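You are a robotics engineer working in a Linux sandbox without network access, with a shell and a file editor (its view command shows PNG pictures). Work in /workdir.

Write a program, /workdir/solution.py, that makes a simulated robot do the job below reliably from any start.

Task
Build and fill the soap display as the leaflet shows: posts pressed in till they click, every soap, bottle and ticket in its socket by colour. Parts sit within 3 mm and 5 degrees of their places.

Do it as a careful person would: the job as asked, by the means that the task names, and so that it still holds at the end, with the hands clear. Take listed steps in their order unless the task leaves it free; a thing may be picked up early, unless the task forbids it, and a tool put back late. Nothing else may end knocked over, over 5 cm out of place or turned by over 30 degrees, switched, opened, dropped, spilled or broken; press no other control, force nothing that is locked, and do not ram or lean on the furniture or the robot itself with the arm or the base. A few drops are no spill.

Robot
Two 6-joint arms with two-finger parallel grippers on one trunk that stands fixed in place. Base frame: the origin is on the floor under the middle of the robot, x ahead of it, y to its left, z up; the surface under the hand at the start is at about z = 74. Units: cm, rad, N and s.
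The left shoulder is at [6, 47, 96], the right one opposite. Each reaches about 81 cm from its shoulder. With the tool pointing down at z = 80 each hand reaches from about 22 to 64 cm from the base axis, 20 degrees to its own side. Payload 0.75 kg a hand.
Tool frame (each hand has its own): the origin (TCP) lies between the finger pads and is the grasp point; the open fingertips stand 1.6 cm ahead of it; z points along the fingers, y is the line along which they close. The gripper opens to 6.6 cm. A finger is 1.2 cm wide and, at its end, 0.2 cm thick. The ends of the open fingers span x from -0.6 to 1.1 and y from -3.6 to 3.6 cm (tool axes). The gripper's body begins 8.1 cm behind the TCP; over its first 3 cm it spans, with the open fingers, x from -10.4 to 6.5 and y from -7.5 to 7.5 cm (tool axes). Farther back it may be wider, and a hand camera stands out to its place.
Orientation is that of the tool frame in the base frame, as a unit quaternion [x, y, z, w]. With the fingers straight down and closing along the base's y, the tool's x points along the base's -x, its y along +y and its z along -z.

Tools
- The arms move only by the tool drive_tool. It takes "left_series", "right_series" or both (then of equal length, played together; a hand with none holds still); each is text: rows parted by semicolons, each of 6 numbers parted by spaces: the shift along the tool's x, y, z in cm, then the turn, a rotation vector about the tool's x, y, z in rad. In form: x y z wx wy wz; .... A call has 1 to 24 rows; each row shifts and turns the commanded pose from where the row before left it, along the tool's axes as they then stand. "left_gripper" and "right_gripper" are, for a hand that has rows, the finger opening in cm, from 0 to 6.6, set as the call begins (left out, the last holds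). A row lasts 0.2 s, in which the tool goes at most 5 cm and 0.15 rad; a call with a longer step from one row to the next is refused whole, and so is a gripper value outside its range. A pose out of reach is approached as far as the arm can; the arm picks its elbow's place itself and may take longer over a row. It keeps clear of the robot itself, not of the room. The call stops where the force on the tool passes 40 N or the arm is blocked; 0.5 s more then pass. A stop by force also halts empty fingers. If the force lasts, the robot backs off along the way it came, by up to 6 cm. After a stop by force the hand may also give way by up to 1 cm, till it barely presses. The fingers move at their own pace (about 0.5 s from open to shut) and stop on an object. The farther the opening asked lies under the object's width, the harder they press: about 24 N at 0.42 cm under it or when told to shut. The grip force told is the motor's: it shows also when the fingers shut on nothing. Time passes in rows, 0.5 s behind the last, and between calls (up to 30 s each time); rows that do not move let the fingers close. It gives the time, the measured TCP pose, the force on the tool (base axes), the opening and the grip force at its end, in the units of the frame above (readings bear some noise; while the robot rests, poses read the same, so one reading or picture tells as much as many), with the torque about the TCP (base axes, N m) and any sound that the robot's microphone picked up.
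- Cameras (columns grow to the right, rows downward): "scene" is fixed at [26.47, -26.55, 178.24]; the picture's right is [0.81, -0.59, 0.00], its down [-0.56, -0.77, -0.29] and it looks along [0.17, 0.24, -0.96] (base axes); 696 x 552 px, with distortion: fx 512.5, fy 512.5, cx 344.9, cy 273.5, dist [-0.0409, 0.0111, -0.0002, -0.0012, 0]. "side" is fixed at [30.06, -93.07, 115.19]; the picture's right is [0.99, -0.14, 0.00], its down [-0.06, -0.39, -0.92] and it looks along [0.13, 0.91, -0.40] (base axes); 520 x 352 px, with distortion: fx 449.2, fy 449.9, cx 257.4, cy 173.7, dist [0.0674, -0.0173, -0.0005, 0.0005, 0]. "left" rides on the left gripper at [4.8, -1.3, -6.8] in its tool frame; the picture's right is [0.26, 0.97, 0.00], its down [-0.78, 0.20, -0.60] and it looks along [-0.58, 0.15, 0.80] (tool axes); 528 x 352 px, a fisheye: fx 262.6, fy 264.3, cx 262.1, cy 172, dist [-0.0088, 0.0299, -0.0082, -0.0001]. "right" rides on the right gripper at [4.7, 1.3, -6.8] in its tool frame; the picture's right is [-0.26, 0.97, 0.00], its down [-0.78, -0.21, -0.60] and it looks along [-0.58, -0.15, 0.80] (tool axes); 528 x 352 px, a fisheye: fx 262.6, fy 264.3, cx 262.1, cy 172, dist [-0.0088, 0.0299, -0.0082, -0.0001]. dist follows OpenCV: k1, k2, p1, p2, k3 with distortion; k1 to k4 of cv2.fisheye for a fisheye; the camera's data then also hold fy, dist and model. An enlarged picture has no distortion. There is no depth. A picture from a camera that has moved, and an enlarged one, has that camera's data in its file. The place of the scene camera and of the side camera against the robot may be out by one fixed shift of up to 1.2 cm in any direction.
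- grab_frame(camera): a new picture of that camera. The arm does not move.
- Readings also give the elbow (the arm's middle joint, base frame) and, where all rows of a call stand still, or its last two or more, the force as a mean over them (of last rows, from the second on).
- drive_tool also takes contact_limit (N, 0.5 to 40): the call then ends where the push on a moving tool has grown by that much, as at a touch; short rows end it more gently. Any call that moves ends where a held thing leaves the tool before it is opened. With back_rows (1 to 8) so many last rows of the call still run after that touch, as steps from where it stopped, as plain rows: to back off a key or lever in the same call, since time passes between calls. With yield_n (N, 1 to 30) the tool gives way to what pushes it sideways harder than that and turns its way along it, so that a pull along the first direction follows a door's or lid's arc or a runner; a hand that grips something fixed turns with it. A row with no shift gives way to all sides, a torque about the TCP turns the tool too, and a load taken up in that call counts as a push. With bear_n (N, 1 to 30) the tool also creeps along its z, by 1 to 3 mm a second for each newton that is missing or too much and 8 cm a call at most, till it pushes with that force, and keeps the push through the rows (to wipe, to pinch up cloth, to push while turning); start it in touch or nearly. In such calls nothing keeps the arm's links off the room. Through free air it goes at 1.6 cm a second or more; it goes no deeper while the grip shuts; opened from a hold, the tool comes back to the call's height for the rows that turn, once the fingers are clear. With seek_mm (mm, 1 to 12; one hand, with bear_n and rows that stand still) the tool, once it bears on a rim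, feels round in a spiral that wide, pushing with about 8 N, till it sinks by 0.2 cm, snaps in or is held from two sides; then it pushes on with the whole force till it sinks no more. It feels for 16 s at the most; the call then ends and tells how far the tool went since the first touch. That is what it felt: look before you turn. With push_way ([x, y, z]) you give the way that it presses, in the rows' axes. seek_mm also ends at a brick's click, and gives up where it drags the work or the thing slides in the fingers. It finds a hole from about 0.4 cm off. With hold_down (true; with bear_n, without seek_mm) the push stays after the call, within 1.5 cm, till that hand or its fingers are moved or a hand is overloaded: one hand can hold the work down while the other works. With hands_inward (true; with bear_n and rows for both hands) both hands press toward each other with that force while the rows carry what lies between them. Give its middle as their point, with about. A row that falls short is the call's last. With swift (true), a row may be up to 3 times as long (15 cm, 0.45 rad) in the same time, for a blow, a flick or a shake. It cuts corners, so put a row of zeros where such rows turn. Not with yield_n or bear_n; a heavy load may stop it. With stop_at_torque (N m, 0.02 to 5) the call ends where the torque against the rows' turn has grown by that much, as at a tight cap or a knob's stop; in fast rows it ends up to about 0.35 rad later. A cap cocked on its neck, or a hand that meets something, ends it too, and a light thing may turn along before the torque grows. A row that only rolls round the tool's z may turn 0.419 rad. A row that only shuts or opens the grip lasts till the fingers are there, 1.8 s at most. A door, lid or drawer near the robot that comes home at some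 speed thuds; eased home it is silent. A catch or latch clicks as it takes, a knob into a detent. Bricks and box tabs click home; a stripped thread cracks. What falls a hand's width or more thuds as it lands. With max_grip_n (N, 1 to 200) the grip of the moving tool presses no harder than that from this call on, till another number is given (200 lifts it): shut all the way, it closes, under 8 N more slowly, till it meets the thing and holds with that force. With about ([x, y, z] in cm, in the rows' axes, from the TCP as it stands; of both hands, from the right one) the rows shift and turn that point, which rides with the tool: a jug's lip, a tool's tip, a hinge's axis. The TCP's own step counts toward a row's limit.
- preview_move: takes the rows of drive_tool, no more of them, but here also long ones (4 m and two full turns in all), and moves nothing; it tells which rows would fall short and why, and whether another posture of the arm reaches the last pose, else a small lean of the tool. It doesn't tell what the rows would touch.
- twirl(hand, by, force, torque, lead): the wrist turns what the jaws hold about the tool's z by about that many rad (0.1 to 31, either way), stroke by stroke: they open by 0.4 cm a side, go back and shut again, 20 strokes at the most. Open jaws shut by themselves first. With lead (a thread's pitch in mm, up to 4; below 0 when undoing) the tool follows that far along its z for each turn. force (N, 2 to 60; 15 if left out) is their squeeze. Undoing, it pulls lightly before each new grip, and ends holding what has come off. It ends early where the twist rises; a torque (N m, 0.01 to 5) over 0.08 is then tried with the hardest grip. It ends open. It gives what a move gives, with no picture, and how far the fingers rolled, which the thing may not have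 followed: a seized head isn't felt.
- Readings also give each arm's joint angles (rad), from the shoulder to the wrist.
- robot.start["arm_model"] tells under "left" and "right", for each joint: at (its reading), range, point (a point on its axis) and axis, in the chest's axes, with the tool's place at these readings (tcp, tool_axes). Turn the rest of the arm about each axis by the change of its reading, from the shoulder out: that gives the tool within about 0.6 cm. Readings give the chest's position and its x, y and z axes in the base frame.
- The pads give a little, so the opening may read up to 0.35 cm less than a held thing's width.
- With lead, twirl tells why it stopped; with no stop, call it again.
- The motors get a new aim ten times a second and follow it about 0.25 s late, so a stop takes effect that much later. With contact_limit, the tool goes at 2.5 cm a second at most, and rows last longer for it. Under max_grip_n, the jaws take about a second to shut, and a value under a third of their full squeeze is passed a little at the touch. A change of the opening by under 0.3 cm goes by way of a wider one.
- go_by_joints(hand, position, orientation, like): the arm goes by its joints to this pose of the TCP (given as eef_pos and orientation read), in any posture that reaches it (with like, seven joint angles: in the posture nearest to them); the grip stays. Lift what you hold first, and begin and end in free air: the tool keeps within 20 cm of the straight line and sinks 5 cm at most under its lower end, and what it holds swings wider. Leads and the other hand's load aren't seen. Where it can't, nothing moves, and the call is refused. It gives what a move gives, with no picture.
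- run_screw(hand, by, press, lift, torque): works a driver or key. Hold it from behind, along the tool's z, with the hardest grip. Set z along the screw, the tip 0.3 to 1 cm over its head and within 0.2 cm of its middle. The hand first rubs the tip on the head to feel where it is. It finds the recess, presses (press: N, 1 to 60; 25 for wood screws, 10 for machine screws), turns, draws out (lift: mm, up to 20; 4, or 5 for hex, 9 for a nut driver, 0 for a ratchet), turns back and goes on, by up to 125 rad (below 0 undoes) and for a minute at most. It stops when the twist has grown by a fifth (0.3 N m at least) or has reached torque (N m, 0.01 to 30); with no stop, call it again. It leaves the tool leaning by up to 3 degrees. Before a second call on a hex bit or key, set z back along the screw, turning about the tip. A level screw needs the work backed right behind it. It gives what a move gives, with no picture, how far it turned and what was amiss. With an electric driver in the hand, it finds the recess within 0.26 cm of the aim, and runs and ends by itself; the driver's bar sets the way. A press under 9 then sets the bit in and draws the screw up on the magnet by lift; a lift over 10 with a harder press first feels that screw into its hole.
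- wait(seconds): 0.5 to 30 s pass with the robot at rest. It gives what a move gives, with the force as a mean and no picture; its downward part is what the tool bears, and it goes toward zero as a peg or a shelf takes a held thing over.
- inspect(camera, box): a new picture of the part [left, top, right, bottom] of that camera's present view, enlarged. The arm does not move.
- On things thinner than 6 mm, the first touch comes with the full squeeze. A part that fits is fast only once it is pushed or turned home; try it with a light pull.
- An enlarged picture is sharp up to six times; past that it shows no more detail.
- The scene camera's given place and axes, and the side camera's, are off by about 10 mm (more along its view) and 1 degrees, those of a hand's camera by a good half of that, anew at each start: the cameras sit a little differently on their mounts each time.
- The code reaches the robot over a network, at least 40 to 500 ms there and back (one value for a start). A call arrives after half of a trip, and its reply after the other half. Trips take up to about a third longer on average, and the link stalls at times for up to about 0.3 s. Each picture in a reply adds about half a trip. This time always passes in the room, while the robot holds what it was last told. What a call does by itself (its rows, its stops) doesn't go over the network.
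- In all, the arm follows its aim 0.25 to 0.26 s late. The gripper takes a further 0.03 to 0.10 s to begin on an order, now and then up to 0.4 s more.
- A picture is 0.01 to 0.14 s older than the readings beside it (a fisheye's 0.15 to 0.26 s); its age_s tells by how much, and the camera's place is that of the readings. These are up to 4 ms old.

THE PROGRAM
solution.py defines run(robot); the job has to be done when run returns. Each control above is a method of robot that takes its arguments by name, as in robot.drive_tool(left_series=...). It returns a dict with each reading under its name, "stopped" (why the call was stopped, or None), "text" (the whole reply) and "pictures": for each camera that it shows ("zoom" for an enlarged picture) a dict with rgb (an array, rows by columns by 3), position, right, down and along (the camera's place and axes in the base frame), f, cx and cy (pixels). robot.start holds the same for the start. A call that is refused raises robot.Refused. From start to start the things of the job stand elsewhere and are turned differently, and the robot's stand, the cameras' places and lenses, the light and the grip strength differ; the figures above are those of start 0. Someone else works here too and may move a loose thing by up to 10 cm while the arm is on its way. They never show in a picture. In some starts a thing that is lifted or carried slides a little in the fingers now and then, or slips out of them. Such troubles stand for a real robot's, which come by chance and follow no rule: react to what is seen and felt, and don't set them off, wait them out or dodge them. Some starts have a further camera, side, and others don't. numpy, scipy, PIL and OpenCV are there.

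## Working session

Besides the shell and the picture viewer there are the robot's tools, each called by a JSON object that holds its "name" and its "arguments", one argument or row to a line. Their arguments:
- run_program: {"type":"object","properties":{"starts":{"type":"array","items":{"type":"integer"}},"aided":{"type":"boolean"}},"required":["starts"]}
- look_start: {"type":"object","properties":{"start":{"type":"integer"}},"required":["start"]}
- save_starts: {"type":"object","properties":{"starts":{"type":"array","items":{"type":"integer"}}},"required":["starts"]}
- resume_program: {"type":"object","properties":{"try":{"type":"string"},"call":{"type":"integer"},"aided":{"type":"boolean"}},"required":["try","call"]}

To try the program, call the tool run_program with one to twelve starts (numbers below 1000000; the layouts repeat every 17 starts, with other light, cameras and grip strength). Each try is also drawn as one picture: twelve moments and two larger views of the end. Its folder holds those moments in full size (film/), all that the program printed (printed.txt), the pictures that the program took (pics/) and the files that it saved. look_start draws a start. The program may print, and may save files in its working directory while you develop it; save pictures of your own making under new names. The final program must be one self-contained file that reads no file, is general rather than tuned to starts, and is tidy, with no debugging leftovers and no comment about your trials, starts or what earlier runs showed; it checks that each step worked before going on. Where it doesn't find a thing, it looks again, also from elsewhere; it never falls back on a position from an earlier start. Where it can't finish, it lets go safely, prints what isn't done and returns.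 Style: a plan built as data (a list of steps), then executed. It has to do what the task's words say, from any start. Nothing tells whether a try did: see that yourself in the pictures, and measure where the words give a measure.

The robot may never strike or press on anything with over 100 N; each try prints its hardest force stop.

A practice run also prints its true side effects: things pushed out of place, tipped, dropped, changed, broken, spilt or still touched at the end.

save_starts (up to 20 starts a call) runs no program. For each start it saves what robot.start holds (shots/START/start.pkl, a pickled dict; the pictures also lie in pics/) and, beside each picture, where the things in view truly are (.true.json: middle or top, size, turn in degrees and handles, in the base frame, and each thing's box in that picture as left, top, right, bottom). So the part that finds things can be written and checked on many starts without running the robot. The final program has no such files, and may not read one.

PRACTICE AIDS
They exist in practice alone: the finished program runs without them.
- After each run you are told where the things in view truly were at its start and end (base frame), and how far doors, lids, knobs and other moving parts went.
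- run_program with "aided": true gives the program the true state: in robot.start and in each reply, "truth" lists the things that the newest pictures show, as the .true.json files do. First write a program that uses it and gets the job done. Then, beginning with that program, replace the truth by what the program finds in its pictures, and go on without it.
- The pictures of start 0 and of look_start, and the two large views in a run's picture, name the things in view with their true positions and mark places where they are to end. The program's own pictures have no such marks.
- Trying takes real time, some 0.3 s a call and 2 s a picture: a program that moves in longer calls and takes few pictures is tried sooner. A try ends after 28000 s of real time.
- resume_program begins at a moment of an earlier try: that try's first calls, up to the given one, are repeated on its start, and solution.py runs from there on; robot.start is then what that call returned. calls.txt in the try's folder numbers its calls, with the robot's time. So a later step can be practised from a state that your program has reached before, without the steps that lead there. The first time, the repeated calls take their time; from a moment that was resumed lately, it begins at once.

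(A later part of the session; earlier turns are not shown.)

```bash
cd /workdir && sed -n 22,125p src/i_planner.py; cat src/f_* src/g_*
```

```text
Shift = namedtuple("Shift", "estimate spent strokes end")
STROKE_COST, ASIDE_COST, RELAY_COST, SQUEEZE_COST, UNDONE_COST = 4.0, 5.0, 8.0, 10.0, 50.0
MOVABLE = ("soap", "bottle", "support", "post", "shelf")  # these may be put aside, in this order
RELAY_COSTS = {"shelf": 20.0, "header": np.inf, "ticket": 14.0}  # these lack room, or hardly stand


def demand(arm, holds, costs):
    """Of the holds with a finite cost, the cheapest for each orientation of the hand."""
    holds, costs = holds.reshape(-1, 4, 4), np.broadcast_to(costs, holds.shape[:-2]).ravel()
    order = np.argsort(costs)[:np.isfinite(costs).sum()]
    order = order[np.unique(np.rint(50 * holds[order, :3, :2]).astype(int).reshape(-1, 6), axis=0, return_index=True)[1]]
    return Demand(arm, holds[order], costs[order])


def least_cost(demands, frames):
    """For each frame, the cost of the easiest way to meet one of the demands there."""
    best = np.full(len(frames), np.inf)
    for arm, holds, costs in demands:
        wrists = (frames[:, :3] @ backed_off(holds, arm.chain.hand)[:, :, 3].T) - arm.chain.root[:3, 3:]
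        span = np.linalg.norm(wrists, axis=1) / (arm.chain.upper + arm.chain.fore)
        likely = np.argsort(costs + excess(span, 0.8, 0.93) + 100 * (span > 0.98), axis=1)[:, :6]
        frame, rank = np.nonzero(np.take_along_axis(span, likely, 1) < 0.98)
        hold = likely[frame, rank]
        np.minimum.at(best, frame, costs[hold] + effort(arm.chain, frames[frame] @ holds[hold])[0])
    return best


def arcs(points, angles, lengths):
    """How the base slides, in its own frame, when it is pulled at these points in these directions."""
    turns = np.outer(points[:, 0] * np.sin(angles) - points[:, 1] * np.cos(angles), lengths) / 13.0 ** 2
    chords = about_z(angles[:, None] + turns / 2)[..., 0] * (lengths * np.sinc(turns / 2 / math.pi))[..., None]
    return pose(chords, about_z(turns))


class Planner:
    def __init__(self, arms, bench):
        self.arms, self.bench, self.random = arms, bench, np.random.default_rng(0)
        self.grips = dict(GRIPS)

    def shun(self, kind, hold):
        """Make the grips that resemble one which has failed dearer."""
        grips = self.grips[kind]
        alike = ((symmetries(kind)[:, None] @ grips.T)[..., :3, 2] @ hold[:3, 2]).max(0) > 0.97
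        self.grips[kind] = grips._replace(cost=grips.cost + alike)

    def parts_for(self, step):
        return [thing for thing in self.bench.loose() if (thing.kind, thing.paint) == (step.kind, step.paint)]

    def stances(self, thing, T, spread_, gone=(), extra=()):
        obstacles = stacked([*self.bench.obstacles(but=[thing, *gone]), *extra])
        return [stances(arm, thing.kind, T, GRIPS[thing.kind], spread_, obstacles) for arm in self.arms]

    def takes(self, thing, gone=()):
        """The stances for taking a thing from where it lies; where it is hemmed in, with the fingers barely open."""
        takes = self.stances(thing, thing.T, SPREAD_TO_TAKE, gone)
        if any(np.isfinite(take.cost).any() for take in takes):
            return takes
        return [take._replace(cost=take.cost + SQUEEZE_COST) for take in self.stances(thing, thing.T, SPREAD_TO_LEAVE, gone)]

    def transfer(self, thing, goal, takes, puts):
        """The easiest way to carry a thing to a goal in one grip; its cost is infinite where there is none."""
        grips, ways = self.grips[thing.kind], []
        for arm, take, put in zip(self.arms, takes, puts):
            cost = grips.cost + take.cost + put.cost
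            best = cost.argmin()
            ways.append(Transfer(cost[best], arm, thing, goal, grips.width[best], pick_row(take, best), pick_row(put, best)))
        return min(ways, key=lambda way: way.cost)

    def spots(self, thing, keep_out, count=9000):
        """Free places for a thing, and a cost for each that grows with the nearness of its neighbours and of the table's edge."""
        bench, random = self.bench, self.random
        rests = random.choice([thing.resting(R, np.zeros(2)) for R in (RESTS[thing.kind][0], squared_up(thing.T[:3, :3]))], count)
        places, turns = random.uniform((20, -40, 0), (62, 45, 0), (count, 3)), random.uniform(0, 2 * math.pi, count)
        places[::3], turns[::3] = random.normal(thing.middle() * (1, 1, 0), (8, 5, 0), (count // 3, 3)), random.normal(0, 0.2, count // 3)
        for shelf in bench.all("shelf") * (thing.kind == "support"):  # lying between the arms, it serves as a table too
            places[:300] = apply(shelf.T, random.uniform((-8, 0, 1.8), (8, 0, 1.8), (300, 3))) - TABLE * EZ
        poses = pose(places, about_z(turns)) @ rests
        local, halves = stacked(thing.boxes(np.eye(4)))
        room = clearance(poses[:, None] @ local, halves, stacked(bench.standing(but=[thing]) + list(keep_out)), 6.0)
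        room[(places[:, 2] > 1) & (room > -0.3)] = 4.0
        overhang = bench.overhang(thing, poses)
        free = (room > 1.2) & (overhang < 0.5)
        return poses[free], excess(room[free], 6.0, 2.5) + excess(room[free], 3.2, 2.4) + excess(overhang[free], -6.0, -1.5)

    def detour(self, thing, puts=None, keep_out=(), to_come=(), further=True):
        """The easiest transfer to a free spot, from which a second one reaches the stances `puts`, if given."""
        grips, (spots, cost) = self.grips[thing.kind], self.spots(thing, keep_out)
        takes = self.takes(thing)
        holds = symmetries(thing.kind)[:, None] @ grips.T
        to_it, from_it = (least_cost([demand(arm, holds, grips.cost + end.cost) for arm, end in zip(self.arms, ends)], spots)
                          for ends in (takes, puts or takes))
        hope, ways, onward = cost + to_it + from_it, [], []

        def way_by(spot):
            there = self.stances(thing, spots[spot], SPREAD_TO_TAKE, extra=to_come)
            first, second = self.transfer(thing, spots[spot], takes, there), self.transfer(thing, None, there, puts or takes)
            if np.isfinite(second.cost):
                onward.append(there)
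            return first._replace(cost=cost[spot] + first.cost + second.cost)

        for _ in range(min(40, np.isfinite(hope).sum())):
            i = hope.argmin()
            hope[i], way = np.inf, way_by(i)
            if np.isfinite(way.cost):


# ---------------------------------------------------------------- one arm

class Trouble(Exception):
    """A step did not go as it should."""


class NoWay(Trouble):
    """An arm cannot get to where it should."""


def line(A, B, pace):
    """Poses from A (left out) to B, `pace` cm apart at most."""
    step = gap(A, B)
    count = max(1, math.ceil(max(norm(step[:3]) / pace, norm(step[3:]) / min(0.1, 0.06 * pace))))
    return [nudged(A, step * (i + 1) / count) for i in range(count)]


class Arm:
    """Moves one arm by true tool poses, allowing for its calibration, its sag and its joints' friction."""

    SAG = np.array([0, 2.4, 1.9, 16, 8, 35]) / 1000  # rad for each N m of weight
    GIVE = np.array([5, 3.6, 2.6, 15, 9, 35]) / 1000  # rad for each N m that a joint exerts
    STICK = np.array([3.5, 0, 4.5, 2.5, 2.5, 3.5]) / 1000  # rad by which a moving joint trails
    STICK_BY_LOAD = np.array([0, 1.4, 0, 0, 0, 0]) / 1000
    PARKED = np.array([-0.9, 0, 1.5, 0, 1.5, 0])

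    def __init__(self, robot, side):
        self.robot, self.side = robot, side
        start = robot.start
        chest = pose(start["chest position"], np.transpose(start["chest axes"]))
        self.chain = self.nominal = Chain(start["arm_model"][side], chest)
        self.sounds = ""
        self.read(start)
        self.aim = self.nominal.forward(self.q)
        self.lens = View(start["pictures"][side])
        self.mount = self.nominal_mount = inv(self.aim) @ self.lens.T
        self.held = self.in_hand = self.as_taken = None

    def __repr__(self):
        return f"{self.side} arm"

    def read(self, reply):
        """Take in a reply; the joint angles are sharpened by the finer reading of the tool's pose."""
        values = {key[len(self.side) + 1:]: value for key, value in reply.items() if key.startswith(self.side)}
        T = pose(values["eef_pos"], Rotation.from_quat(values["orientation"]).as_matrix())
        q = np.array(values["joint angles"], float)[JOINTS]
        weights = np.repeat([0.07, 0.7], 3)
        J = self.nominal.jacobian(q) * weights[:, None]
        self.q = q + np.linalg.solve(J.T @ J + np.eye(6), J.T @ (weights * gap(self.nominal.forward(q), T)))
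        self.opening = values["gripper_width"]
        self.force = np.array(values["ft_force"], float)  #dev
        self.sounds += reply.get("heard") or ""
        self.rested = False

    def heard(self, reply):
        """Take in the reply to a move, and object if the move was cut short or the load is gone."""
        self.read(reply)
        thing, short = self.held, any("out of reach" in key for key in reply)
        if reply.get("stopped") or short:
            self.aim = self.nominal.forward(self.q if reply.get("stopped") else self.lead(self.q, 0))
        if thing:
            thing.T = self.tool() @ self.in_hand
            if self.opening < 0.25:
                self.held = None
                raise Trouble(f"the {thing} has slipped out of the fingers")
        if reply.get("stopped"):
            raise Trouble(f"the {self} was stopped ({reply['stopped']})")
        if short:
            raise Trouble(f"the {self} fell short")

    def tool(self):
        return self.chain.forward(self.q)

    def parked(self):
        return np.abs(self.q - self.PARKED).max() < 0.1

    def boxes(self, q=None):
        upper, fore, tool = self.chain.frames(self.q if q is None else q)
        parts = [(upper, UPPER_ARM_BOX), (fore, FOREARM_BOX)] + [(tool, b) for b in hand_boxes(self.opening)]
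        return [(frame @ T, half) for frame, (T, half) in parts]

    def body_room(self, q, cap=1.0):
        """How much nearer to its body the robot, which goes by its readings, would let the hand come."""
        local, halves = stacked(finger_hulls(5.0) + PALM_BOXES + [CAMERA_BOX])
        return clearance(self.nominal.forward(q)[..., None, :, :] @ local, halves, stacked([BEAM_BOX, *PEDESTAL_BOXES]), cap + 1) - 1

    def camera(self, q, errors):
        return self.nominal.with_errors(errors).forward(q) @ self.nominal_mount @ nudged(np.eye(4), errors[12:])

    def calibrate(self, postures, cameras):
        """Find the errors of joints, mounting and camera from the camera poses seen in some postures."""
        def misfit(errors):
            return np.r_[(gap(self.camera(postures, errors), cameras) / SIGHTING).ravel(), errors / ARM_ERRORS]
        errors = least_squares(misfit, np.zeros(18), x_scale=ARM_ERRORS, loss="soft_l1").x
        errors = least_squares(misfit, errors, x_scale=ARM_ERRORS, loss="cauchy", f_scale=4).x
        self.chain, self.mount = self.nominal.with_errors(errors), self.nominal_mount @ nudged(np.eye(4), errors[12:])

    def view(self, points=None):
        """A picture by the hand's camera, enlarged round some points if these are given."""
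        if not self.rested:
            self.heard(self.robot.wait(seconds=0.5))
            self.rested = True
        if points is None:
            picture = self.robot.grab_frame(camera=self.side)["pictures"][self.side]
        else:
            self.lens.T = self.tool() @ self.mount
            picture = self.robot.inspect(camera=self.side, box=self.lens.frame_round(points, self.lens.size.min()))["pictures"]["zoom"]
        view = View(picture, self.lens.grey)
        view.T = self.tool() @ self.mount
        view.hidden_by = [(self.tool() @ T, half) for T, half in finger_boxes(self.opening)]
        return view

    def lead(self, q, way):
        """The command under which the joints, moving along `way`, come to rest at q."""
        weight = self.nominal.weight(q)
        return q - self.SAG * weight + (self.STICK + self.STICK_BY_LOAD * np.abs(weight)) * np.tanh(way / 0.002)

    def swing(self, q):
        """Go straight through joint space."""
        command = self.lead(q, q - self.q)
        aim = self.nominal.forward(command)
        try:
            self.heard(self.robot.go_by_joints(
                hand=self.side, position=aim[:3, 3].tolist(), like=np.insert(command, 2, 0).tolist(),
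                orientation=Rotation.from_matrix(aim[:3, :3]).as_quat().tolist()))
            self.aim = aim
        except self.robot.Refused:
            log("refused swing", self.q, q, sys.exc_info()[1])
            steps = np.linspace(self.lead(self.q, q - self.q), command, 2 + int(np.abs(q - self.q).max() / 0.07))
            self.drive(self.nominal.forward(steps[1:]))
        if np.abs(self.q - q).max() > 0.3:
            raise Trouble(f"the {self} did not get to its posture")

    def drive(self, aims, opening=None, **options):
        """Send commanded poses as rows."""
        if opening is not None:
            options[f"{self.side}_gripper"] = float(np.clip(opening, 0, 6.6))
        rows = []
        for aim in aims:
            for part in line(self.aim, aim, 4.8):
                rows.append(" ".join(f"{v:.6f}" for v in gap(np.eye(4), inv(self.aim) @ part)))
                self.aim = part
        for first in range(0, len(rows), 24):
            self.heard(self.robot.drive_tool(**{f"{self.side}_series": ";".join(rows[first:first + 24])}, **options))

    def glide(self, poses, rest=True, push=0, **options):
        """Pass through tool poses, one each row, pressing down with `push` N; at rest the command eases off."""
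        q, commands = self.q, []
        for T in poses:
            q, before = self.chain.nearest(T, q), q
            commands.append(self.lead(q, q - before) - push / 100 * self.GIVE * self.chain.jacobian(q)[2])
        if rest:
            commands += [commands[-1], self.lead(q, 0)]
        self.drive(self.nominal.forward(np.array(commands)), **options)

    def move(self, T, pace=2.0, **options):
        self.glide(line(self.tool(), T, pace), **options)

    def settle(self, T, within, tries=3):
        for _ in range(tries):
            if norm(gap(self.tool(), T)[:3]) < within:
                return
            self.move(T)

    def grip(self, opening, **options):
        self.drive([self.aim] * 2, opening, **options)


ARM_ERRORS = np.array([0.02] * 3 + [0.07] * 3 + [1.8] * 3 + [0.02] * 3 + [0.8] * 3 + [0.012] * 3)
SIGHTING = np.repeat([0.06, 0.002], 3)


# ---------------------------------------------------------------- choosing grips and paths

PAD = np.array([0.35, 0, 1.1])  # where the fingers touch, in the tool's frame
Grip = namedtuple("Grip", "T width cost")  # the tool's pose in the part's frame
Stance = namedtuple("Stance", "cost hold q")  # hold: the grip's T, turned by one of the part's symmetries

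# for each kind: the axis along which the fingers close, the width there, the places to touch (x, y and z values, the
# best first), how far the hand may lean (degrees), and a cost
HOLDS = {
    "base": [(EY, 3.92, (COLUMNS[::2], [-6.24], [-0.3]), 50, 0), (EX, 1.22, ([-13.9, 13.9], [SOAP_ROW], [-0.3]), 20, 0)],
    "support": [(EY, 5.2, ([-0.45, 0.45], [0], [3.0, 3.8, 4.6]), 130, 0), (EY, 3.2, ([-0.45, 0.45], [0], [6.4]), 110, 3),
                (EZ, 5.5, ([-0.45, 0.45], [-2.5, 2.5], [2.75]), 180, 3), (EX, 1.2, ([0], [-1, 0, 1], [3.8]), 130, 0)],
    "shelf": [(EY, 5.2, ([0], [0], [0.9, 1.2]), 80, 0), (EY, 5.2, ([-2.5, 2.5], [0], [0.9, 1.2]), 80, 2)],
    "post": [(EX, 1.6, ([0], [-0.3, 0.3], [10.5, 12, 14]), 130, 0), (EY, 1.4, ([-0.3, 0.3], [0], [10.5, 12, 14]), 130, 0)],
    "header": [(EY, 0.6, ([0], [0], [4.8, 5.7]), 90, 0), (EY, 0.6, ([-2.5, 2.5], [0], [4.8, 5.7]), 90, 2)],
    "bottle": [(EX, 3.2, ([0], [0], [3.6, 4.4, 5.2]), 110, 0), (EX, 3.2, ([0], [0], [2.8]), 160, 4)],
    "soap": [(EX, 4.0, ([0], [-0.45, 0, 0.45], [4.4, 5.0, 5.5]), 110, 0), (EY, 2.6, ([0], [0], [4.4, 5.2]), 110, 0),
             (EX, 4.0, ([0], [-0.3, 0.3], [2.8]), 180, 4), (EY, 2.6, ([-0.6, 0.6], [0], [2.8]), 180, 4)],
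    "ticket": [(EX, 3.3, ([0], [0], [2.2, 2.6]), 110, 0), (EY, 0.5, ([0], [0], [2.2, 2.6]), 110, 0),
               (EX, 3.3, ([0], [-0.55, 0.55], [2.3]), 140, 4), (EZ, 3.4, ([0], [-0.55, 0.55], [1.7]), 140, 4)],
}
LIFT, SLIP = 4.0, 2.0  # a part is raised by the one, and may slide down in the fingers by the other
SPREAD_TO_TAKE, SPREAD_TO_LEAVE = 1.5, 0.6


def grips_for(kind):
    grips, own = [], stacked(Thing(kind, None, np.eye(4)).boxes())
    for axis, width, places, lean, cost in HOLDS[kind]:
        for *point, sign, angle in itertools.product(*places, (1, -1), np.radians(np.arange(-lean, lean + 1, 10))):
            y, z = sign * axis, rot(axis * angle) @ (EX if axis[2] else -EZ)
            R = np.c_[np.cross(y, z), y, z]
            grips.append(Grip(pose(point - R @ PAD, R), width, cost + 2 * (point[2] - places[2][0]) / own[1][0, 2]))
    grips = Grip(*map(np.array, zip(*grips)))
    palm, halves = stacked(PALM_BOXES + [CAMERA_BOX])
    return pick_row(grips, clearance(grips.T[:, None] @ palm, halves, own) > 0.4)


def pick_row(table, index):
    return type(table)(*(column[index] for column in table))


GRIPS = {kind: grips_for(kind) for kind in HOLDS}


def symmetries(kind):
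    return pose(R=about_z(np.arange(0, 6.2, {"bottle": math.pi / 9, "base": 2 * math.pi}.get(kind, math.pi))))


def backed_off(T, by):
    return T @ pose(-by * EZ)


def stand_off(T, by=4.5):
    """A tool pose on the way to or from a grip: the last stretch is vertical, the one before runs along the fingers."""
    return shifted(backed_off(T, by), 1.2 * EZ)


def effort(chain, T):
    """The strain of working at tool poses, with room to lift and to back off, and the better posture for each."""
    q = chain.postures(T)
    cost = chain.strain(q)
    for other in (shifted(T, LIFT * EZ), stand_off(T)):
        beside = chain.postures(other)
        cost = cost + 0.3 * chain.strain(beside) + np.where(np.abs(beside - q).max(-1) < 0.9, 0, np.inf)
    better = cost.argmin(-1)[..., None]
    return np.take_along_axis(cost, better, -1)[..., 0], np.take_along_axis(q, better[..., None], -2)[..., 0, :]


def crowding(T, openings, obstacles):
    """The cost of the hand's nearness to obstacles at tool poses and on its ways in and out."""
    cost = np.zeros(len(T))
    for opening in np.unique(openings):
        fingers, palm = finger_boxes(min(opening, 6.6)), PALM_BOXES + [CAMERA_BOX]
        for (local, halves), least, ample in ((stacked(palm), 0.3, 2.0), (stacked(fingers), 0.1, 0.7)):
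            room = np.where((openings == opening) & np.isfinite(cost), ample, 0)
            for at in (T, stand_off(T), shifted(T, LIFT * EZ), stand_off(T, 1.5)):
                open_ = room > least
                if open_.any():
                    room[open_] = np.minimum(room[open_], clearance(at[open_, None] @ local, halves, obstacles, ample))
            cost += np.where(openings == opening, np.where(room > least, 2 * excess(room, ample, least), np.inf), 0)
    return cost


def stances(arm, kind, T, grips, spread_, obstacles):
    """For each grip, the best way in which an arm can hold a part that lies at T."""
    holds = symmetries(kind)[:, None] @ grips.T
    cost, q = effort(arm.chain, T @ holds)
    ok = np.isfinite(cost) & ((T @ holds)[..., 2, 2] < 0.2)
    cost[~ok] = np.inf
    cost[ok] += crowding(T @ holds[ok], np.broadcast_to(grips.width + spread_, ok.shape)[ok], obstacles)
    ok = np.isfinite(cost)
    if ok.any():
        room = clearance(arm.chain.frames(q[ok])[1][:, None] @ FOREARM_BOX[0], FOREARM_BOX[1], obstacles)
        body = np.minimum(arm.body_room(q[ok]), arm.body_room(arm.chain.postures(stand_off(T @ holds[ok]))).min(-1))
        cost[ok] += np.where((room > 1.0) & (body > 0.6), excess(room, 3.0, 1.5), np.inf)
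    best, each = cost.argmin(0), np.arange(cost.shape[1])
    return Stance(cost[best, each], holds[best, each], q[best, each])


class Router:
    """Finds joint-space ways for an arm, and what it holds, round obstacles."""

    SWEEP = np.array([70, 70, 50, 25, 25, 14])  # cm that the arm's parts move for a rad of each joint

    def __init__(self, arm, obstacles, margin):
        self.arm, self.chain, self.obstacles, self.margin = arm, arm.chain, obstacles, margin
        load = [b for slip in (0, SLIP) if arm.held for b in arm.held.boxes(shifted(arm.in_hand, -slip * arm.tool()[2, :3]))]
        self.local, halves = stacked(finger_hulls(arm.opening) + PALM_BOXES + [CAMERA_BOX] + load)
        self.halves = np.vstack([UPPER_ARM_BOX[1], FOREARM_BOX[1], halves])

    def rooms(self, q):
        """For each posture, the room round each part of the arm and its load, and that to the robot's body."""
        upper, fore, tool = (frame[:, None] for frame in self.chain.frames(q))
        poses, cap = np.concatenate([upper @ UPPER_ARM_BOX[0], fore @ FOREARM_BOX[0], tool @ self.local], 1), self.margin + 0.1
        return np.c_[clearance(poses[:, :, None], self.halves[:, None], self.obstacles, cap), self.arm.body_room(q, cap)]

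    def room(self, q):
        return self.rooms(q).min(1)

    def gate(self, q):
        """The nearest posture in the open to which a straight way leads from q: upward, back along the fingers or between."""
        T, best = self.chain.forward(q), (-np.inf, q)
        for way in unit([EZ, EZ - T[:3, 2], 0.1 * EZ - T[:3, 2]]):
            ray = [q]
            for far in range(1, 14):
                ray.append(self.chain.nearest(shifted(T, far * way), ray[-1]))
            ray = np.array(ray)
            rooms = self.rooms(ray)
            safe = np.all(rooms > np.minimum(rooms[0] - 0.2, 1.2), axis=1) & (self.chain.room(ray) > min(0.08, self.chain.room(q)))
            safe &= np.abs(np.diff(ray, axis=0, prepend=ray[:1])).max(1) < 0.2
            for far in range(1 + np.cumprod(safe[1:]).sum()):
                best = max(best, (rooms[far].min() + rooms[far].mean() - 0.04 * far, ray[far]), key=lambda pair: pair[0])
        return best[1]

    def clear(self, a, b):
        q = np.linspace(a, b, 3 + int(norm((b - a) * self.SWEEP) / 1.5))
        tcp = self.chain.forward(q)[:, :3, 3]
        if np.linalg.norm(tcp - np.linspace(tcp[0], tcp[-1], len(q)), axis=1).max() > 16 or \
                tcp[:, 2].min() < min(tcp[0, 2], tcp[-1, 2]) - 3.5:
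            return False
        needed = self.margin
        for end, rooms in self.ends:
            needed = np.minimum(needed, rooms - 0.3 + 0.1 * np.linalg.norm((q - end) * self.SWEEP, axis=1, keepdims=True))
        return all(np.all(self.rooms(q[first::3]) >= needed[first::3]) for first in range(3))

    def stops(self, start, goal, count, random):
        """Postures to pass through: above and behind both ends, and between them."""
        ends = np.array([start, goal])[random.integers(2, size=count)]
        T = self.chain.forward(ends)
        T = shifted(T, random.uniform(0, 20, (count, 1)) * EZ - random.uniform(0, 12, (count, 1)) * T[:, :3, 2]
                    + random.uniform(0, 0.25, (count, 1)) * (self.chain.root[:3, 3] - T[:, :3, 3]) * [1, 1, 0])
        near = np.array([self.chain.nearest(*pair) for pair in zip(T, ends)])
        between = near + random.uniform(0, 1, (count, 1)) * (near[::-1] - near) + random.normal(size=(count, 6)) * 8 / self.SWEEP
        q = np.vstack([near, between])
        q = q[(self.chain.room(q) > 0.08) & (np.abs(q[:, 4]) > 0.15)]
        return q[self.room(q) > self.margin] if len(q) else q

    def route(self, start, goal):
        """The postures of a short way: the shortest path through random stops, its legs checked only when used."""
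        self.ends = list(zip((start, goal), self.rooms(np.array([start, goal]))))
        if self.clear(start, goal):
            return [goal]
        for count in (30, 120):
            nodes = np.vstack([start, goal, self.stops(start, goal, count, np.random.default_rng(count))])
            lengths = np.linalg.norm((nodes[:, None] - nodes) * self.SWEEP, axis=2) + 20
            checked = set()
            for _ in range(12 * count):
                distance, before = dijkstra(lengths, indices=0, return_predecessors=True)
                if np.isinf(distance[1]):
                    break
                path = [1]
                while path[0]:
                    path.insert(0, before[path[0]])
                for leg in zip(path, path[1:]):
                    if leg not in checked and not self.clear(*nodes[list(leg)]):
                        lengths[leg] = lengths[leg[::-1]] = np.inf
                        break
                    checked.add(leg)
                else:
                    return list(nodes[path[1:]])
        return None
```

```bash
cd /workdir && cat src/j_* src/l_* src/m_*
```

```text
# ---------------------------------------------------------------- moving about and looking

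class Worker:
    def __init__(self, robot):
        self.robot = robot
        self.arms = [Arm(robot, "left"), Arm(robot, "right")]
        self.bench = Bench(robot)
        self.planner = Planner(self.arms, self.bench)

    def other(self, arm):
        return self.arms[arm is self.arms[0]]

    def router(self, arm, margin):
        return Router(arm, stacked(self.bench.obstacles(but=[arm.held]) + self.other(arm).boxes()), margin)

    def travel(self, arm, q, margin=2.5, opening=None):
        """Go to a posture: straight out into the open, round what is in the way, and straight in."""
        other, start = self.other(arm), self.router(arm, 2.5).gate(arm.q)
        if np.any(start != arm.q):
            arm.move(arm.chain.forward(start), rest=False)
        if opening and abs(min(opening, 6.6) - arm.opening) > 0.1:
            arm.grip(opening)
        for attempt, least in enumerate(margin * np.array([1, 0.6, 0.6, 0.3])):
            crowded = attempt == 2 or Router(arm, stacked(other.boxes()), 3.0).room(q[None]) < 3.0
            if crowded and not other.held and q is not arm.PARKED:
                self.park(other)
            goal = self.router(arm, margin).gate(q)
            route = self.router(arm, least).route(arm.q, goal)
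            if route:
                for stop in route:
                    arm.swing(stop)
                if np.any(goal != q):
                    arm.move(arm.chain.forward(q))
                return
            log("no route", arm, least, arm.q, q)
        raise NoWay(f"the {arm} finds no free way")

    def park(self, *arms):
        for arm in arms or sorted(self.arms, key=lambda one: -one.tool()[2, 3]):
            if not arm.parked():
                self.travel(arm, arm.PARKED)

    def lookouts(self, arm, count):
        """Postures from which the hand's camera sees the parts, chosen to tell most about the arm's errors."""
        random, tries = np.random.default_rng(0), 1500
        marks = [thing.middle() for kind in ("base", "base", "shelf", "post", "rack") for thing in self.bench.all(kind)]
        turn = about_z(random.uniform(0, 7, tries))
        R = turn @ about_y(math.pi - random.uniform(0, 1.3, tries)) @ about_z(random.uniform(0, 7, tries)) @ arm.mount[:3, :3]
        eyes = np.array(marks)[random.integers(len(marks), size=tries)] - random.uniform(24, 34, (tries, 1)) * R[..., 2]
        T = (pose(eyes, R) @ inv(arm.mount))
        q = arm.chain.postures(T[(R[:, 2, 2] < -0.55) & (T[:, 2, 3] > TABLE + 15) & (T[:, 0, 3] > 27)]).reshape(-1, 6)
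        q = q[(arm.chain.strain(q) < 2.5) & (q[:, 0] < 1.3)]
        q = q[Router(arm, stacked(self.bench.obstacles()), 6.0).room(q) > 6.0]
        seen = arm.camera(q, np.zeros(18))
        J = np.stack([gap(seen, arm.camera(q, 0.01 * step)) / SIGHTING / 0.01 for step in np.diag(ARM_ERRORS)], -1)
        known, told, chosen = np.eye(18), J.transpose(0, 2, 1) @ J, []
        for _ in range(count):
            chosen.append(np.argmax(np.linalg.slogdet(known + told)[1]))
            known = known + told[chosen[-1]]
        return sorted(q[chosen], key=lambda posture: posture[3])

    def calibrate(self):
        """Picture the parts from many postures; adjust parts and cameras together; fit each arm's errors."""
        bench, shots = self.bench, {}
        marks = [thing for thing in bench.things if thing.kind in ("base", "shelf", "support", "header", "soap", "post")]

        def register(view, covariance):
            prior = view.T
            search(view, covariance, contours([view], marks, bench.things))
            return Fit([view], marks, {view: covariance}, bench.things, {view: prior}).support(view)

        def fit_arms():
            for arm_ in self.arms:
                own = [(q_, view.T) for view, (by, q_) in shots.items() if by is arm_ and view in good]
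                if len(own) < 4:
                    raise Trouble(f"the camera of the {arm_} does not make out the parts")
                arm_.calibrate(*map(np.array, zip(*own)))

        for arm in self.arms:
            for q in self.lookouts(arm, 9):
                self.travel(arm, q, 5.0)
                arm.grip(6.6)
                view = arm.view()
                shots[view] = arm, arm.q
            self.park(arm)
            arm.lens.grey = np.median([view.grey for view, (by, _) in shots.items() if by is arm], axis=0)
        for shift, turn in ((1.5, 0.05), (0.4, 0.015)):
            good = []
            for view, (arm, q) in shots.items():
                view.T = arm.chain.forward(q) @ arm.mount
                share, count = register(view, spread(shift, turn))
                if share > 0.5 and count > 80:
                    good.append(view)
            fit_arms()
        before = bench.top.T
        free = {view: spread(1, 0.03) for view in [*good, bench.top]}
        free.update({thing: on_its_level(thing, 0.2, 0.03) for thing in marks})
        Fit([*good, bench.top], marks, free, bench.things, reaches=(5, 3))
        log("bundle", len(good), gap(before, bench.top.T))
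        fit_arms()
        log("cal", np.round([norm(gap(arm.chain.forward(q) @ arm.mount, view.T)[:3]) for view, (arm, q) in shots.items()], 2))
        bench.scene.whole.T = bench.top.T @ inv(before) @ bench.scene.whole.T


# ---------------------------------------------------------------- taking, seating and sliding

# how a part may have moved in the fingers: by how much it sank, and the spread of its shift and of its turn
SLIPS = ((0, 0.15, 0.03), (0.7, 0.8, 0.12), (1.6, 0.8, 0.3), (3.2, 0.8, 0.12))


def pinched(in_hand, hold):
    """A part's pose in the hand, centred between the fingers and flat against them as in a hold."""
    slip = gap(np.eye(4), pose(-PAD) @ in_hand @ hold @ pose(PAD)) * (1, 0, 1, 0, 1, 0)
    return nudged(pose(PAD), slip) @ pose(-PAD) @ inv(hold)


class Handler(Watcher):
    def opening_round(self, thing, T, width):
        """How far the fingers may open round a thing, at the tool pose T, without touching its neighbours."""
        neighbours = stacked(self.bench.standing(but=[thing]))
        openings = width + np.linspace(SPREAD_TO_TAKE, SPREAD_TO_LEAVE, 4)
        rooms = [clearance(T @ local, halves, neighbours) for local, halves in map(stacked, map(finger_boxes, openings))]
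        return next(opening for opening, room in zip(openings, rooms) if room > min(0.2, max(rooms) - 0.05))

    def reach_for(self, arm, thing, hold, q, width):
        """Bring the fingers round a thing and shut them."""
        self.travel(arm, arm.chain.nearest(stand_off(thing.T @ hold), q), opening=self.opening_round(thing, thing.T @ hold, width))
        self.sight(arm, thing)
        flat = np.ptp(thing.corners()[:, 2]) < 0.8  # then the fingertips have to touch down beside it
        T = shifted(thing.T @ hold, -0.15 * flat * EZ)
        try:
            arm.glide(line(arm.tool(), stand_off(T, 0), 1.0) + [stand_off(T, 0)] + line(stand_off(T, 0), T, 0.6))
            arm.settle(T, 0.25)
            if norm(gap(arm.tool(), T)[:3]) > 0.45:
                raise Trouble(f"the fingers do not get round the {thing}")
            arm.grip(0)
            log("  shut", gap(arm.tool(), T)[:3].round(2), arm.opening, width)
            if not max(width - 0.55, 0.1) < arm.opening < width + 0.3:
                raise Trouble(f"the fingers did not close on the {thing} as they should")
        except Trouble:
            self.let_go(arm, thing)
            raise

    def let_go(self, arm, thing):
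        T, arm.held = arm.tool(), None
        arm.grip(self.opening_round(thing, T, arm.opening + 0.2))
        arm.glide(line(T, stand_off(T, 0), 0.6) + line(stand_off(T, 0), stand_off(T), 1.0), rest=False)

    def gauge(self, move):
        """Find how the part lies in the hand, and where it is to go."""
        arm, thing = move.arm, move.thing
        views = self.views_of(thing, arm)
        was = arm.in_hand  #dev
        taken, thing.T = (arm.tool() @ pinched(T, move.put.hold) for T in (arm.as_taken, arm.in_hand))
        pad, half = arm.tool() @ pose(PAD), thing.shape.blocks[0][1]
        slips = [(taken, *SLIPS[0][1:])] + [(shifted(thing.T, -drop * EZ), shift, turn) for drop, shift, turn in SLIPS
                                            if drop < max(thing.corners()[:, 2].max() - pad[2, 3], 1)]
        if half.max() > 9:
            slips += [(shifted(thing.T, far * thing.T[:3, half.argmax()]), 0.8, 0.06) for far in (2, -2, 4.5, -4.5)]
        guesses = [(T, spread([shift, 0.05, shift], [0.015, turn, 0.015], pad, T[:3, 3])) for T, shift, turn in slips]
        if move.step:
            sighting = self.measure(views, thing, guesses, move.step)
        else:
            share = self.bench.locate(views, thing, self.likeliest(views, thing, guesses)[1])
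            sighting = Sighting(thing.T, move.goal, share)
        if sighting.share > 0.3:
            arm.in_hand = inv(arm.tool()) @ sighting.T
        thing.T = arm.tool() @ arm.in_hand
        log("  gauge", sighting.share, "pad", apply(inv(arm.in_hand), PAD).round(2), "turn", gap(was, arm.in_hand)[3:].round(2),
            "off", gap(np.eye(4), inv(sighting.seat) @ thing.T).round(2), arm.opening)
        return sighting

    def hover(self, arm, T, bias):
        """Lower the part to a pose till the readings put it well in line; give the bias that its commands need."""
        for again in range(5):
            arm.glide([nudged(shifted(T, height * EZ), bias) @ inv(arm.in_hand) for height in (0.7, 0.7, 0.35, 0)], rest=False)
            off = gap(T, arm.held.T)
            log("   hover", off.round(2), arm.force.round(0))
            if norm(off[:2]) + abs(off[5]) * arm.held.shape.blocks[0][1][0] < 0.1 + 0.02 * again:
                break
            bias = np.clip(bias - 0.7 * off, -0.4, 0.4)
        return bias

    def sink(self, arm, seat, rim, bias):
        """Lower the part by short steps till it rests, pushing harder once it is below the rim; give its height."""
        push, off, kind = 0, gap(seat, arm.held.T), arm.held.kind
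        trace = []  #dev
        for _ in range(int(off[2] / 0.2) + 12):
            aim, before = np.r_[0.5 * off[:2], off[2] - 0.45, 0, 0, 0], off[2]
            if kind == "header":  # nothing guides it along its length
                aim[:3] -= seat[:3, 0] * (seat[:3, 0] @ off[:3])
            arm.glide([nudged(seat, aim + bias) @ inv(arm.in_hand)], rest=False, push=push)
            off = gap(seat, arm.held.T)
            trace.append("%.2f %.2f %.2f %.0f|" % (*off[:3], arm.force[2]))  #dev
            inside = off[2] < rim - 0.25
            limit = 16 if inside and rim > 1 and kind == "post" else 0 if off[2] < 0.25 else 8 if inside else 4
            push += 4 * (before - off[2] < 0.12)
            if push > limit or off[2] < -1.2 or "snap" in arm.sounds:
                break
        log("   sink", *trace, arm.sounds)
        arm.glide([arm.tool()], rest=False)
        return off[2]

    def place(self, move):
        """Carry the held part over its goal and lower it, trying round about till it is felt and seen to be home."""
        arm, thing, step = move.arm, move.thing, move.step
        depth, bias, misses = step.depth if step else HOLDER_DEPTHS.get(thing.kind, 0), np.zeros(6), 0
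        arm.move(shifted(arm.tool(), LIFT * EZ), 1.0, rest=False)
        self.travel(arm, arm.chain.nearest(shifted(move.goal, (depth + 2.4) * EZ) @ inv(arm.in_hand), move.put.q))
        for attempt in range(20 if depth else 4):
            if step and attempt % 4 == 0:
                self.bring_observer(move, afresh=attempt > 0)
            seat = self.gauge(move).seat
            local, halves = stacked(hand_boxes(arm.opening))
            if step and clearance(seat @ inv(arm.in_hand) @ local, halves, stacked(self.bench.obstacles(but=[thing]))) < -0.4:
                raise Trouble(f"the {thing} has shifted too far in the fingers")
            astray = 0.08 * math.sqrt(misses) * (attempt % 4 > 0 and misses > 1)
            aim = shifted(seat, astray * about_z(2.4 * attempt)[:, 0])
            bias = self.hover(arm, shifted(aim, (depth + 0.3) * EZ), bias) if depth else bias
            height = self.sink(arm, aim, depth + 0.07 * min(misses, 3), bias)
            if "snap" in arm.sounds or height < 0.6 and not step:
                return
            misses += 1
            if height < 0.4 and thing.kind != "post":
                sighting, misses = self.gauge(move), 0
                if sighting.share > 0.3 and sits(sighting, step):
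                    return
            arm.move(shifted(arm.tool(), max(depth + 1.4 - height, 1.0) * EZ), 1.0, rest=False)
        raise Trouble(f"the {thing} does not go home")

    def put_back(self, move):
        """Return the held part to where it was taken; failing that, lower it till it rests where it is."""
        arm = move.arm
        try:
            self.place(move)
        except Trouble:
            if arm.held:
                self.sink(arm, move.thing.resting(move.thing.T[:3, :3], move.thing.middle()), 0, np.zeros(6))

    def bring_observer(self, move, *postures, afresh=False):
        arm, T = move.arm, move.goal @ move.put.hold
        at_work = [arm.chain.nearest(tool, move.put.q) for tool in (shifted(T, 2.5 * EZ), T, stand_off(T), shifted(T, 7 * EZ))]
        self.watch(self.other(arm), move.thing, move.goal, at_work + list(postures), afresh)

    def carry(self, move):
        arm, thing, step = move.arm, move.thing, move.step
        log("=== carry", thing, step and step.seat, arm, move.cost, "pad", apply(move.put.hold, PAD).round(1), "dir", move.put.hold[:3, 2].round(1))
        if step:
            self.bring_observer(move, move.take.q)
        self.reach_for(arm, thing, move.take.hold, move.take.q, move.width)
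        back = move._replace(goal=thing.T @ move.take.hold @ inv(move.put.hold), put=move.take._replace(hold=move.put.hold), step=None)
        arm.held = thing
        arm.in_hand = arm.as_taken = pinched(inv(arm.tool()) @ back.goal, move.put.hold)
        try:
            self.place(move)
        except Exception:
            log("  while placing:", sys.exc_info()[1])
            if "snap" not in arm.sounds:
                if arm.held:
                    self.put_back(back)
                raise
        finally:
            if arm.held:
                self.let_go(arm, thing)
        if step:
            self.bench.seated[thing] = pose(step.seat)
            self.bench.follow_base()
            if not self.check_seated(self.views_of(thing, arm), thing, step):
                raise Trouble(f"the {thing} does not seem to sit right")
        else:
            thing.T = thing.resting(squared_up(thing.T[:3, :3]), thing.middle(), thing.corners(move.goal)[:, 2].min())
            self.sight(arm, thing)

    def slide(self, stroke):
        """Grip a wall of the base and draw it along a path, leading by as much as the soft arm falls behind."""
        arm, base, grip = stroke.arm, self.bench.base, stroke.grip
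        log("=== slide", arm, apply(grip.T, PAD).round(1), gap(stroke.path[0], stroke.path[-1])[[0, 1, 5]])
        self.park(self.other(arm))
        self.reach_for(arm, base, grip.T, stroke.q, grip.width)
        hold, lead, aboard = inv(base.T) @ arm.tool(), np.zeros(3), self.bench.aboard()
        tools = base.T @ inv(stroke.path[0]) @ stroke.path @ hold
        marks = [*range(0, len(tools) - 1, 3), len(tools) - 1, len(tools) - 1]
        try:
            for a, b in zip(marks, marks[1:]):
                arm.glide([shifted(T, lead) for T in line(tools[a], tools[b], 0.9)], rest=False)
                behind = gap(arm.tool() @ pose(PAD), tools[b] @ pose(PAD))
                log("   behind", behind.round(2), arm.force.round(0), arm.opening)
                lead += 0.7 * behind[:3]
                if norm(lead) > 5 or arm.opening < grip.width - 0.8:
                    break
            arm.glide([arm.tool()])
        finally:
            R = about_z(heading((arm.tool() @ inv(hold))[:3, 0]))
            base.T = pose(np.r_[(apply(arm.tool(), PAD) - R @ apply(hold, PAD))[:2], base.T[2, 3]], R)
            self.bench.follow_base(aboard)
            self.let_go(arm, base)
        views = [arm.view(), self.bench.scene.close_up(base.corners()) or self.bench.scene.picture()]
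        felt = base.T  #dev
        views[1].hidden_by = arm.boxes()
        self.bench.locate_display(views[1:], 1.0, 0.12)
        share = self.bench.locate_display(views, 0.2, 0.025)
        self.bench.follow_base(aboard)
        log("  slid: to plan", gap(stroke.path[-1], base.T)[[0, 1, 5]], "to felt", gap(felt, base.T)[[0, 1, 5]], share)
        if share < 0.45:
            raise Trouble("the base is not where the hand left it")


# ---------------------------------------------------------------- the job

MOST_SETBACKS, MOST_ACTIONS, MOST_STROKES = 6, 40, 16  # for each step


class Job(Handler):
    def __init__(self, robot):
        super().__init__(robot)
        self.setbacks, self.actions, self.strokes = Counter(), Counter(), Counter()
        self.arranged_for = None

    def prepare(self):
        for last in (False, False, True):
            try:
                self.park()
                self.bench.survey()
                return self.calibrate()
            except Trouble as trouble:
                if last:
                    raise
                print(f"Looking again, as {trouble}.")

    def undone(self):
        done = [step for _, step in self.bench.done()]
        return [step for step in PLAN if step not in done]

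    def agenda(self):
        """The steps left, without those that lack their part or their socket or have failed too often."""
        undone, agenda = self.undone(), []
        for step in undone:
            spare = len(self.planner.parts_for(step)) - sum(other[:2] == step[:2] for other in agenda)
            if spare > 0 and self.setbacks[step] < MOST_SETBACKS and self.actions[step] < MOST_ACTIONS and \
                    all(other in agenda for other in undone if other.kind == step.into):
                agenda.append(step)
        kinds = [step.kind for step in PLAN]
        return sorted(agenda, key=lambda step: (kinds.index(step.kind), self.setbacks[step] // 2))

    def next_actions(self, agenda):
        """What to do next toward the first step: its next transfer, or whatever leads up to the base's next stroke."""
        step = agenda[0]
        stage, = [kinds for kinds in STAGES if step.kind in kinds]
        move = self.planner.next_move(step)
        if (stage != self.arranged_for or np.isinf(move.cost)) and self.strokes[step] < MOST_STROKES:
            actions = self.planner.arrangement([other for other in agenda if other.kind in stage])
            strokes = [i for i, action in enumerate(actions) if isinstance(action, Stroke)]
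            self.strokes[step] += bool(strokes)
            self.arranged_for = None if strokes else stage
            if actions:
                return actions[:strokes[0] + 1] if strokes else actions
        if np.isinf(move.cost):
            raise Trouble(f"there is no way to bring the {move.thing} to its seat")
        return [move]

    def advance(self, agenda):
        """Work toward the first step of the agenda; after any trouble, take stock."""
        step, action = agenda[0], None
        try:
            for action in self.next_actions(agenda):
                self.actions[step] += 1
                for arm in self.arms:
                    arm.sounds = ""
                (self.slide if isinstance(action, Stroke) else self.carry)(action)
                if any("thud" in arm.sounds for arm in self.arms):
                    raise Trouble("something was heard to fall")
        except Trouble as trouble:
            print(f"Taking stock, as {trouble}.")
            self.setbacks[step] += 1
            suspects = [action.thing] if isinstance(action, Transfer) else []
            if suspects:
                self.planner.shun(action.thing.kind, action.put.hold)
            elif action:
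                self.planner.shun("base", action.grip.T)
            save(self, "trouble%d" % REC.n)
            self.recover(suspects)
        save(self)

    def recover(self, suspects=()):
        for last in (False, False, True):
            try:
                return self.take_stock(suspects)
            except Trouble as trouble:
                if last:
                    raise
                print(f"Backing off, as {trouble}.")
                self.raise_hands()

    def raise_hands(self):
        for arm in self.arms:
            with contextlib.suppress(Trouble):
                if arm.tool()[2, 3] < TABLE + 30 and not arm.parked():
                    arm.move(shifted(stand_off(arm.tool()), 2 * EZ))

    def build(self):
        """Carry out the plan, then check the whole display and mend what is amiss."""
        if self.bench.missing:
            self.recover()
        for _ in range(4):
            if not self.agenda():
                break
            while self.agenda():
                self.advance(self.agenda())
            self.recover(self.bench.all("header"))

    def withdraw(self):
        for _ in range(3):
            with contextlib.suppress(Trouble):
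                return self.park()
            self.raise_hands()


def run(robot):
    job = Job(robot)
    try:
        job.prepare()
        job.build()
    except Exception as error:
        print(f"Giving up: {error}")
    job.withdraw()
    for step in job.undone():
        print(f"Not done: a {step.paint} {step.kind} is not in its place.")
    if not job.undone():
        print("The display is built and filled.")
```

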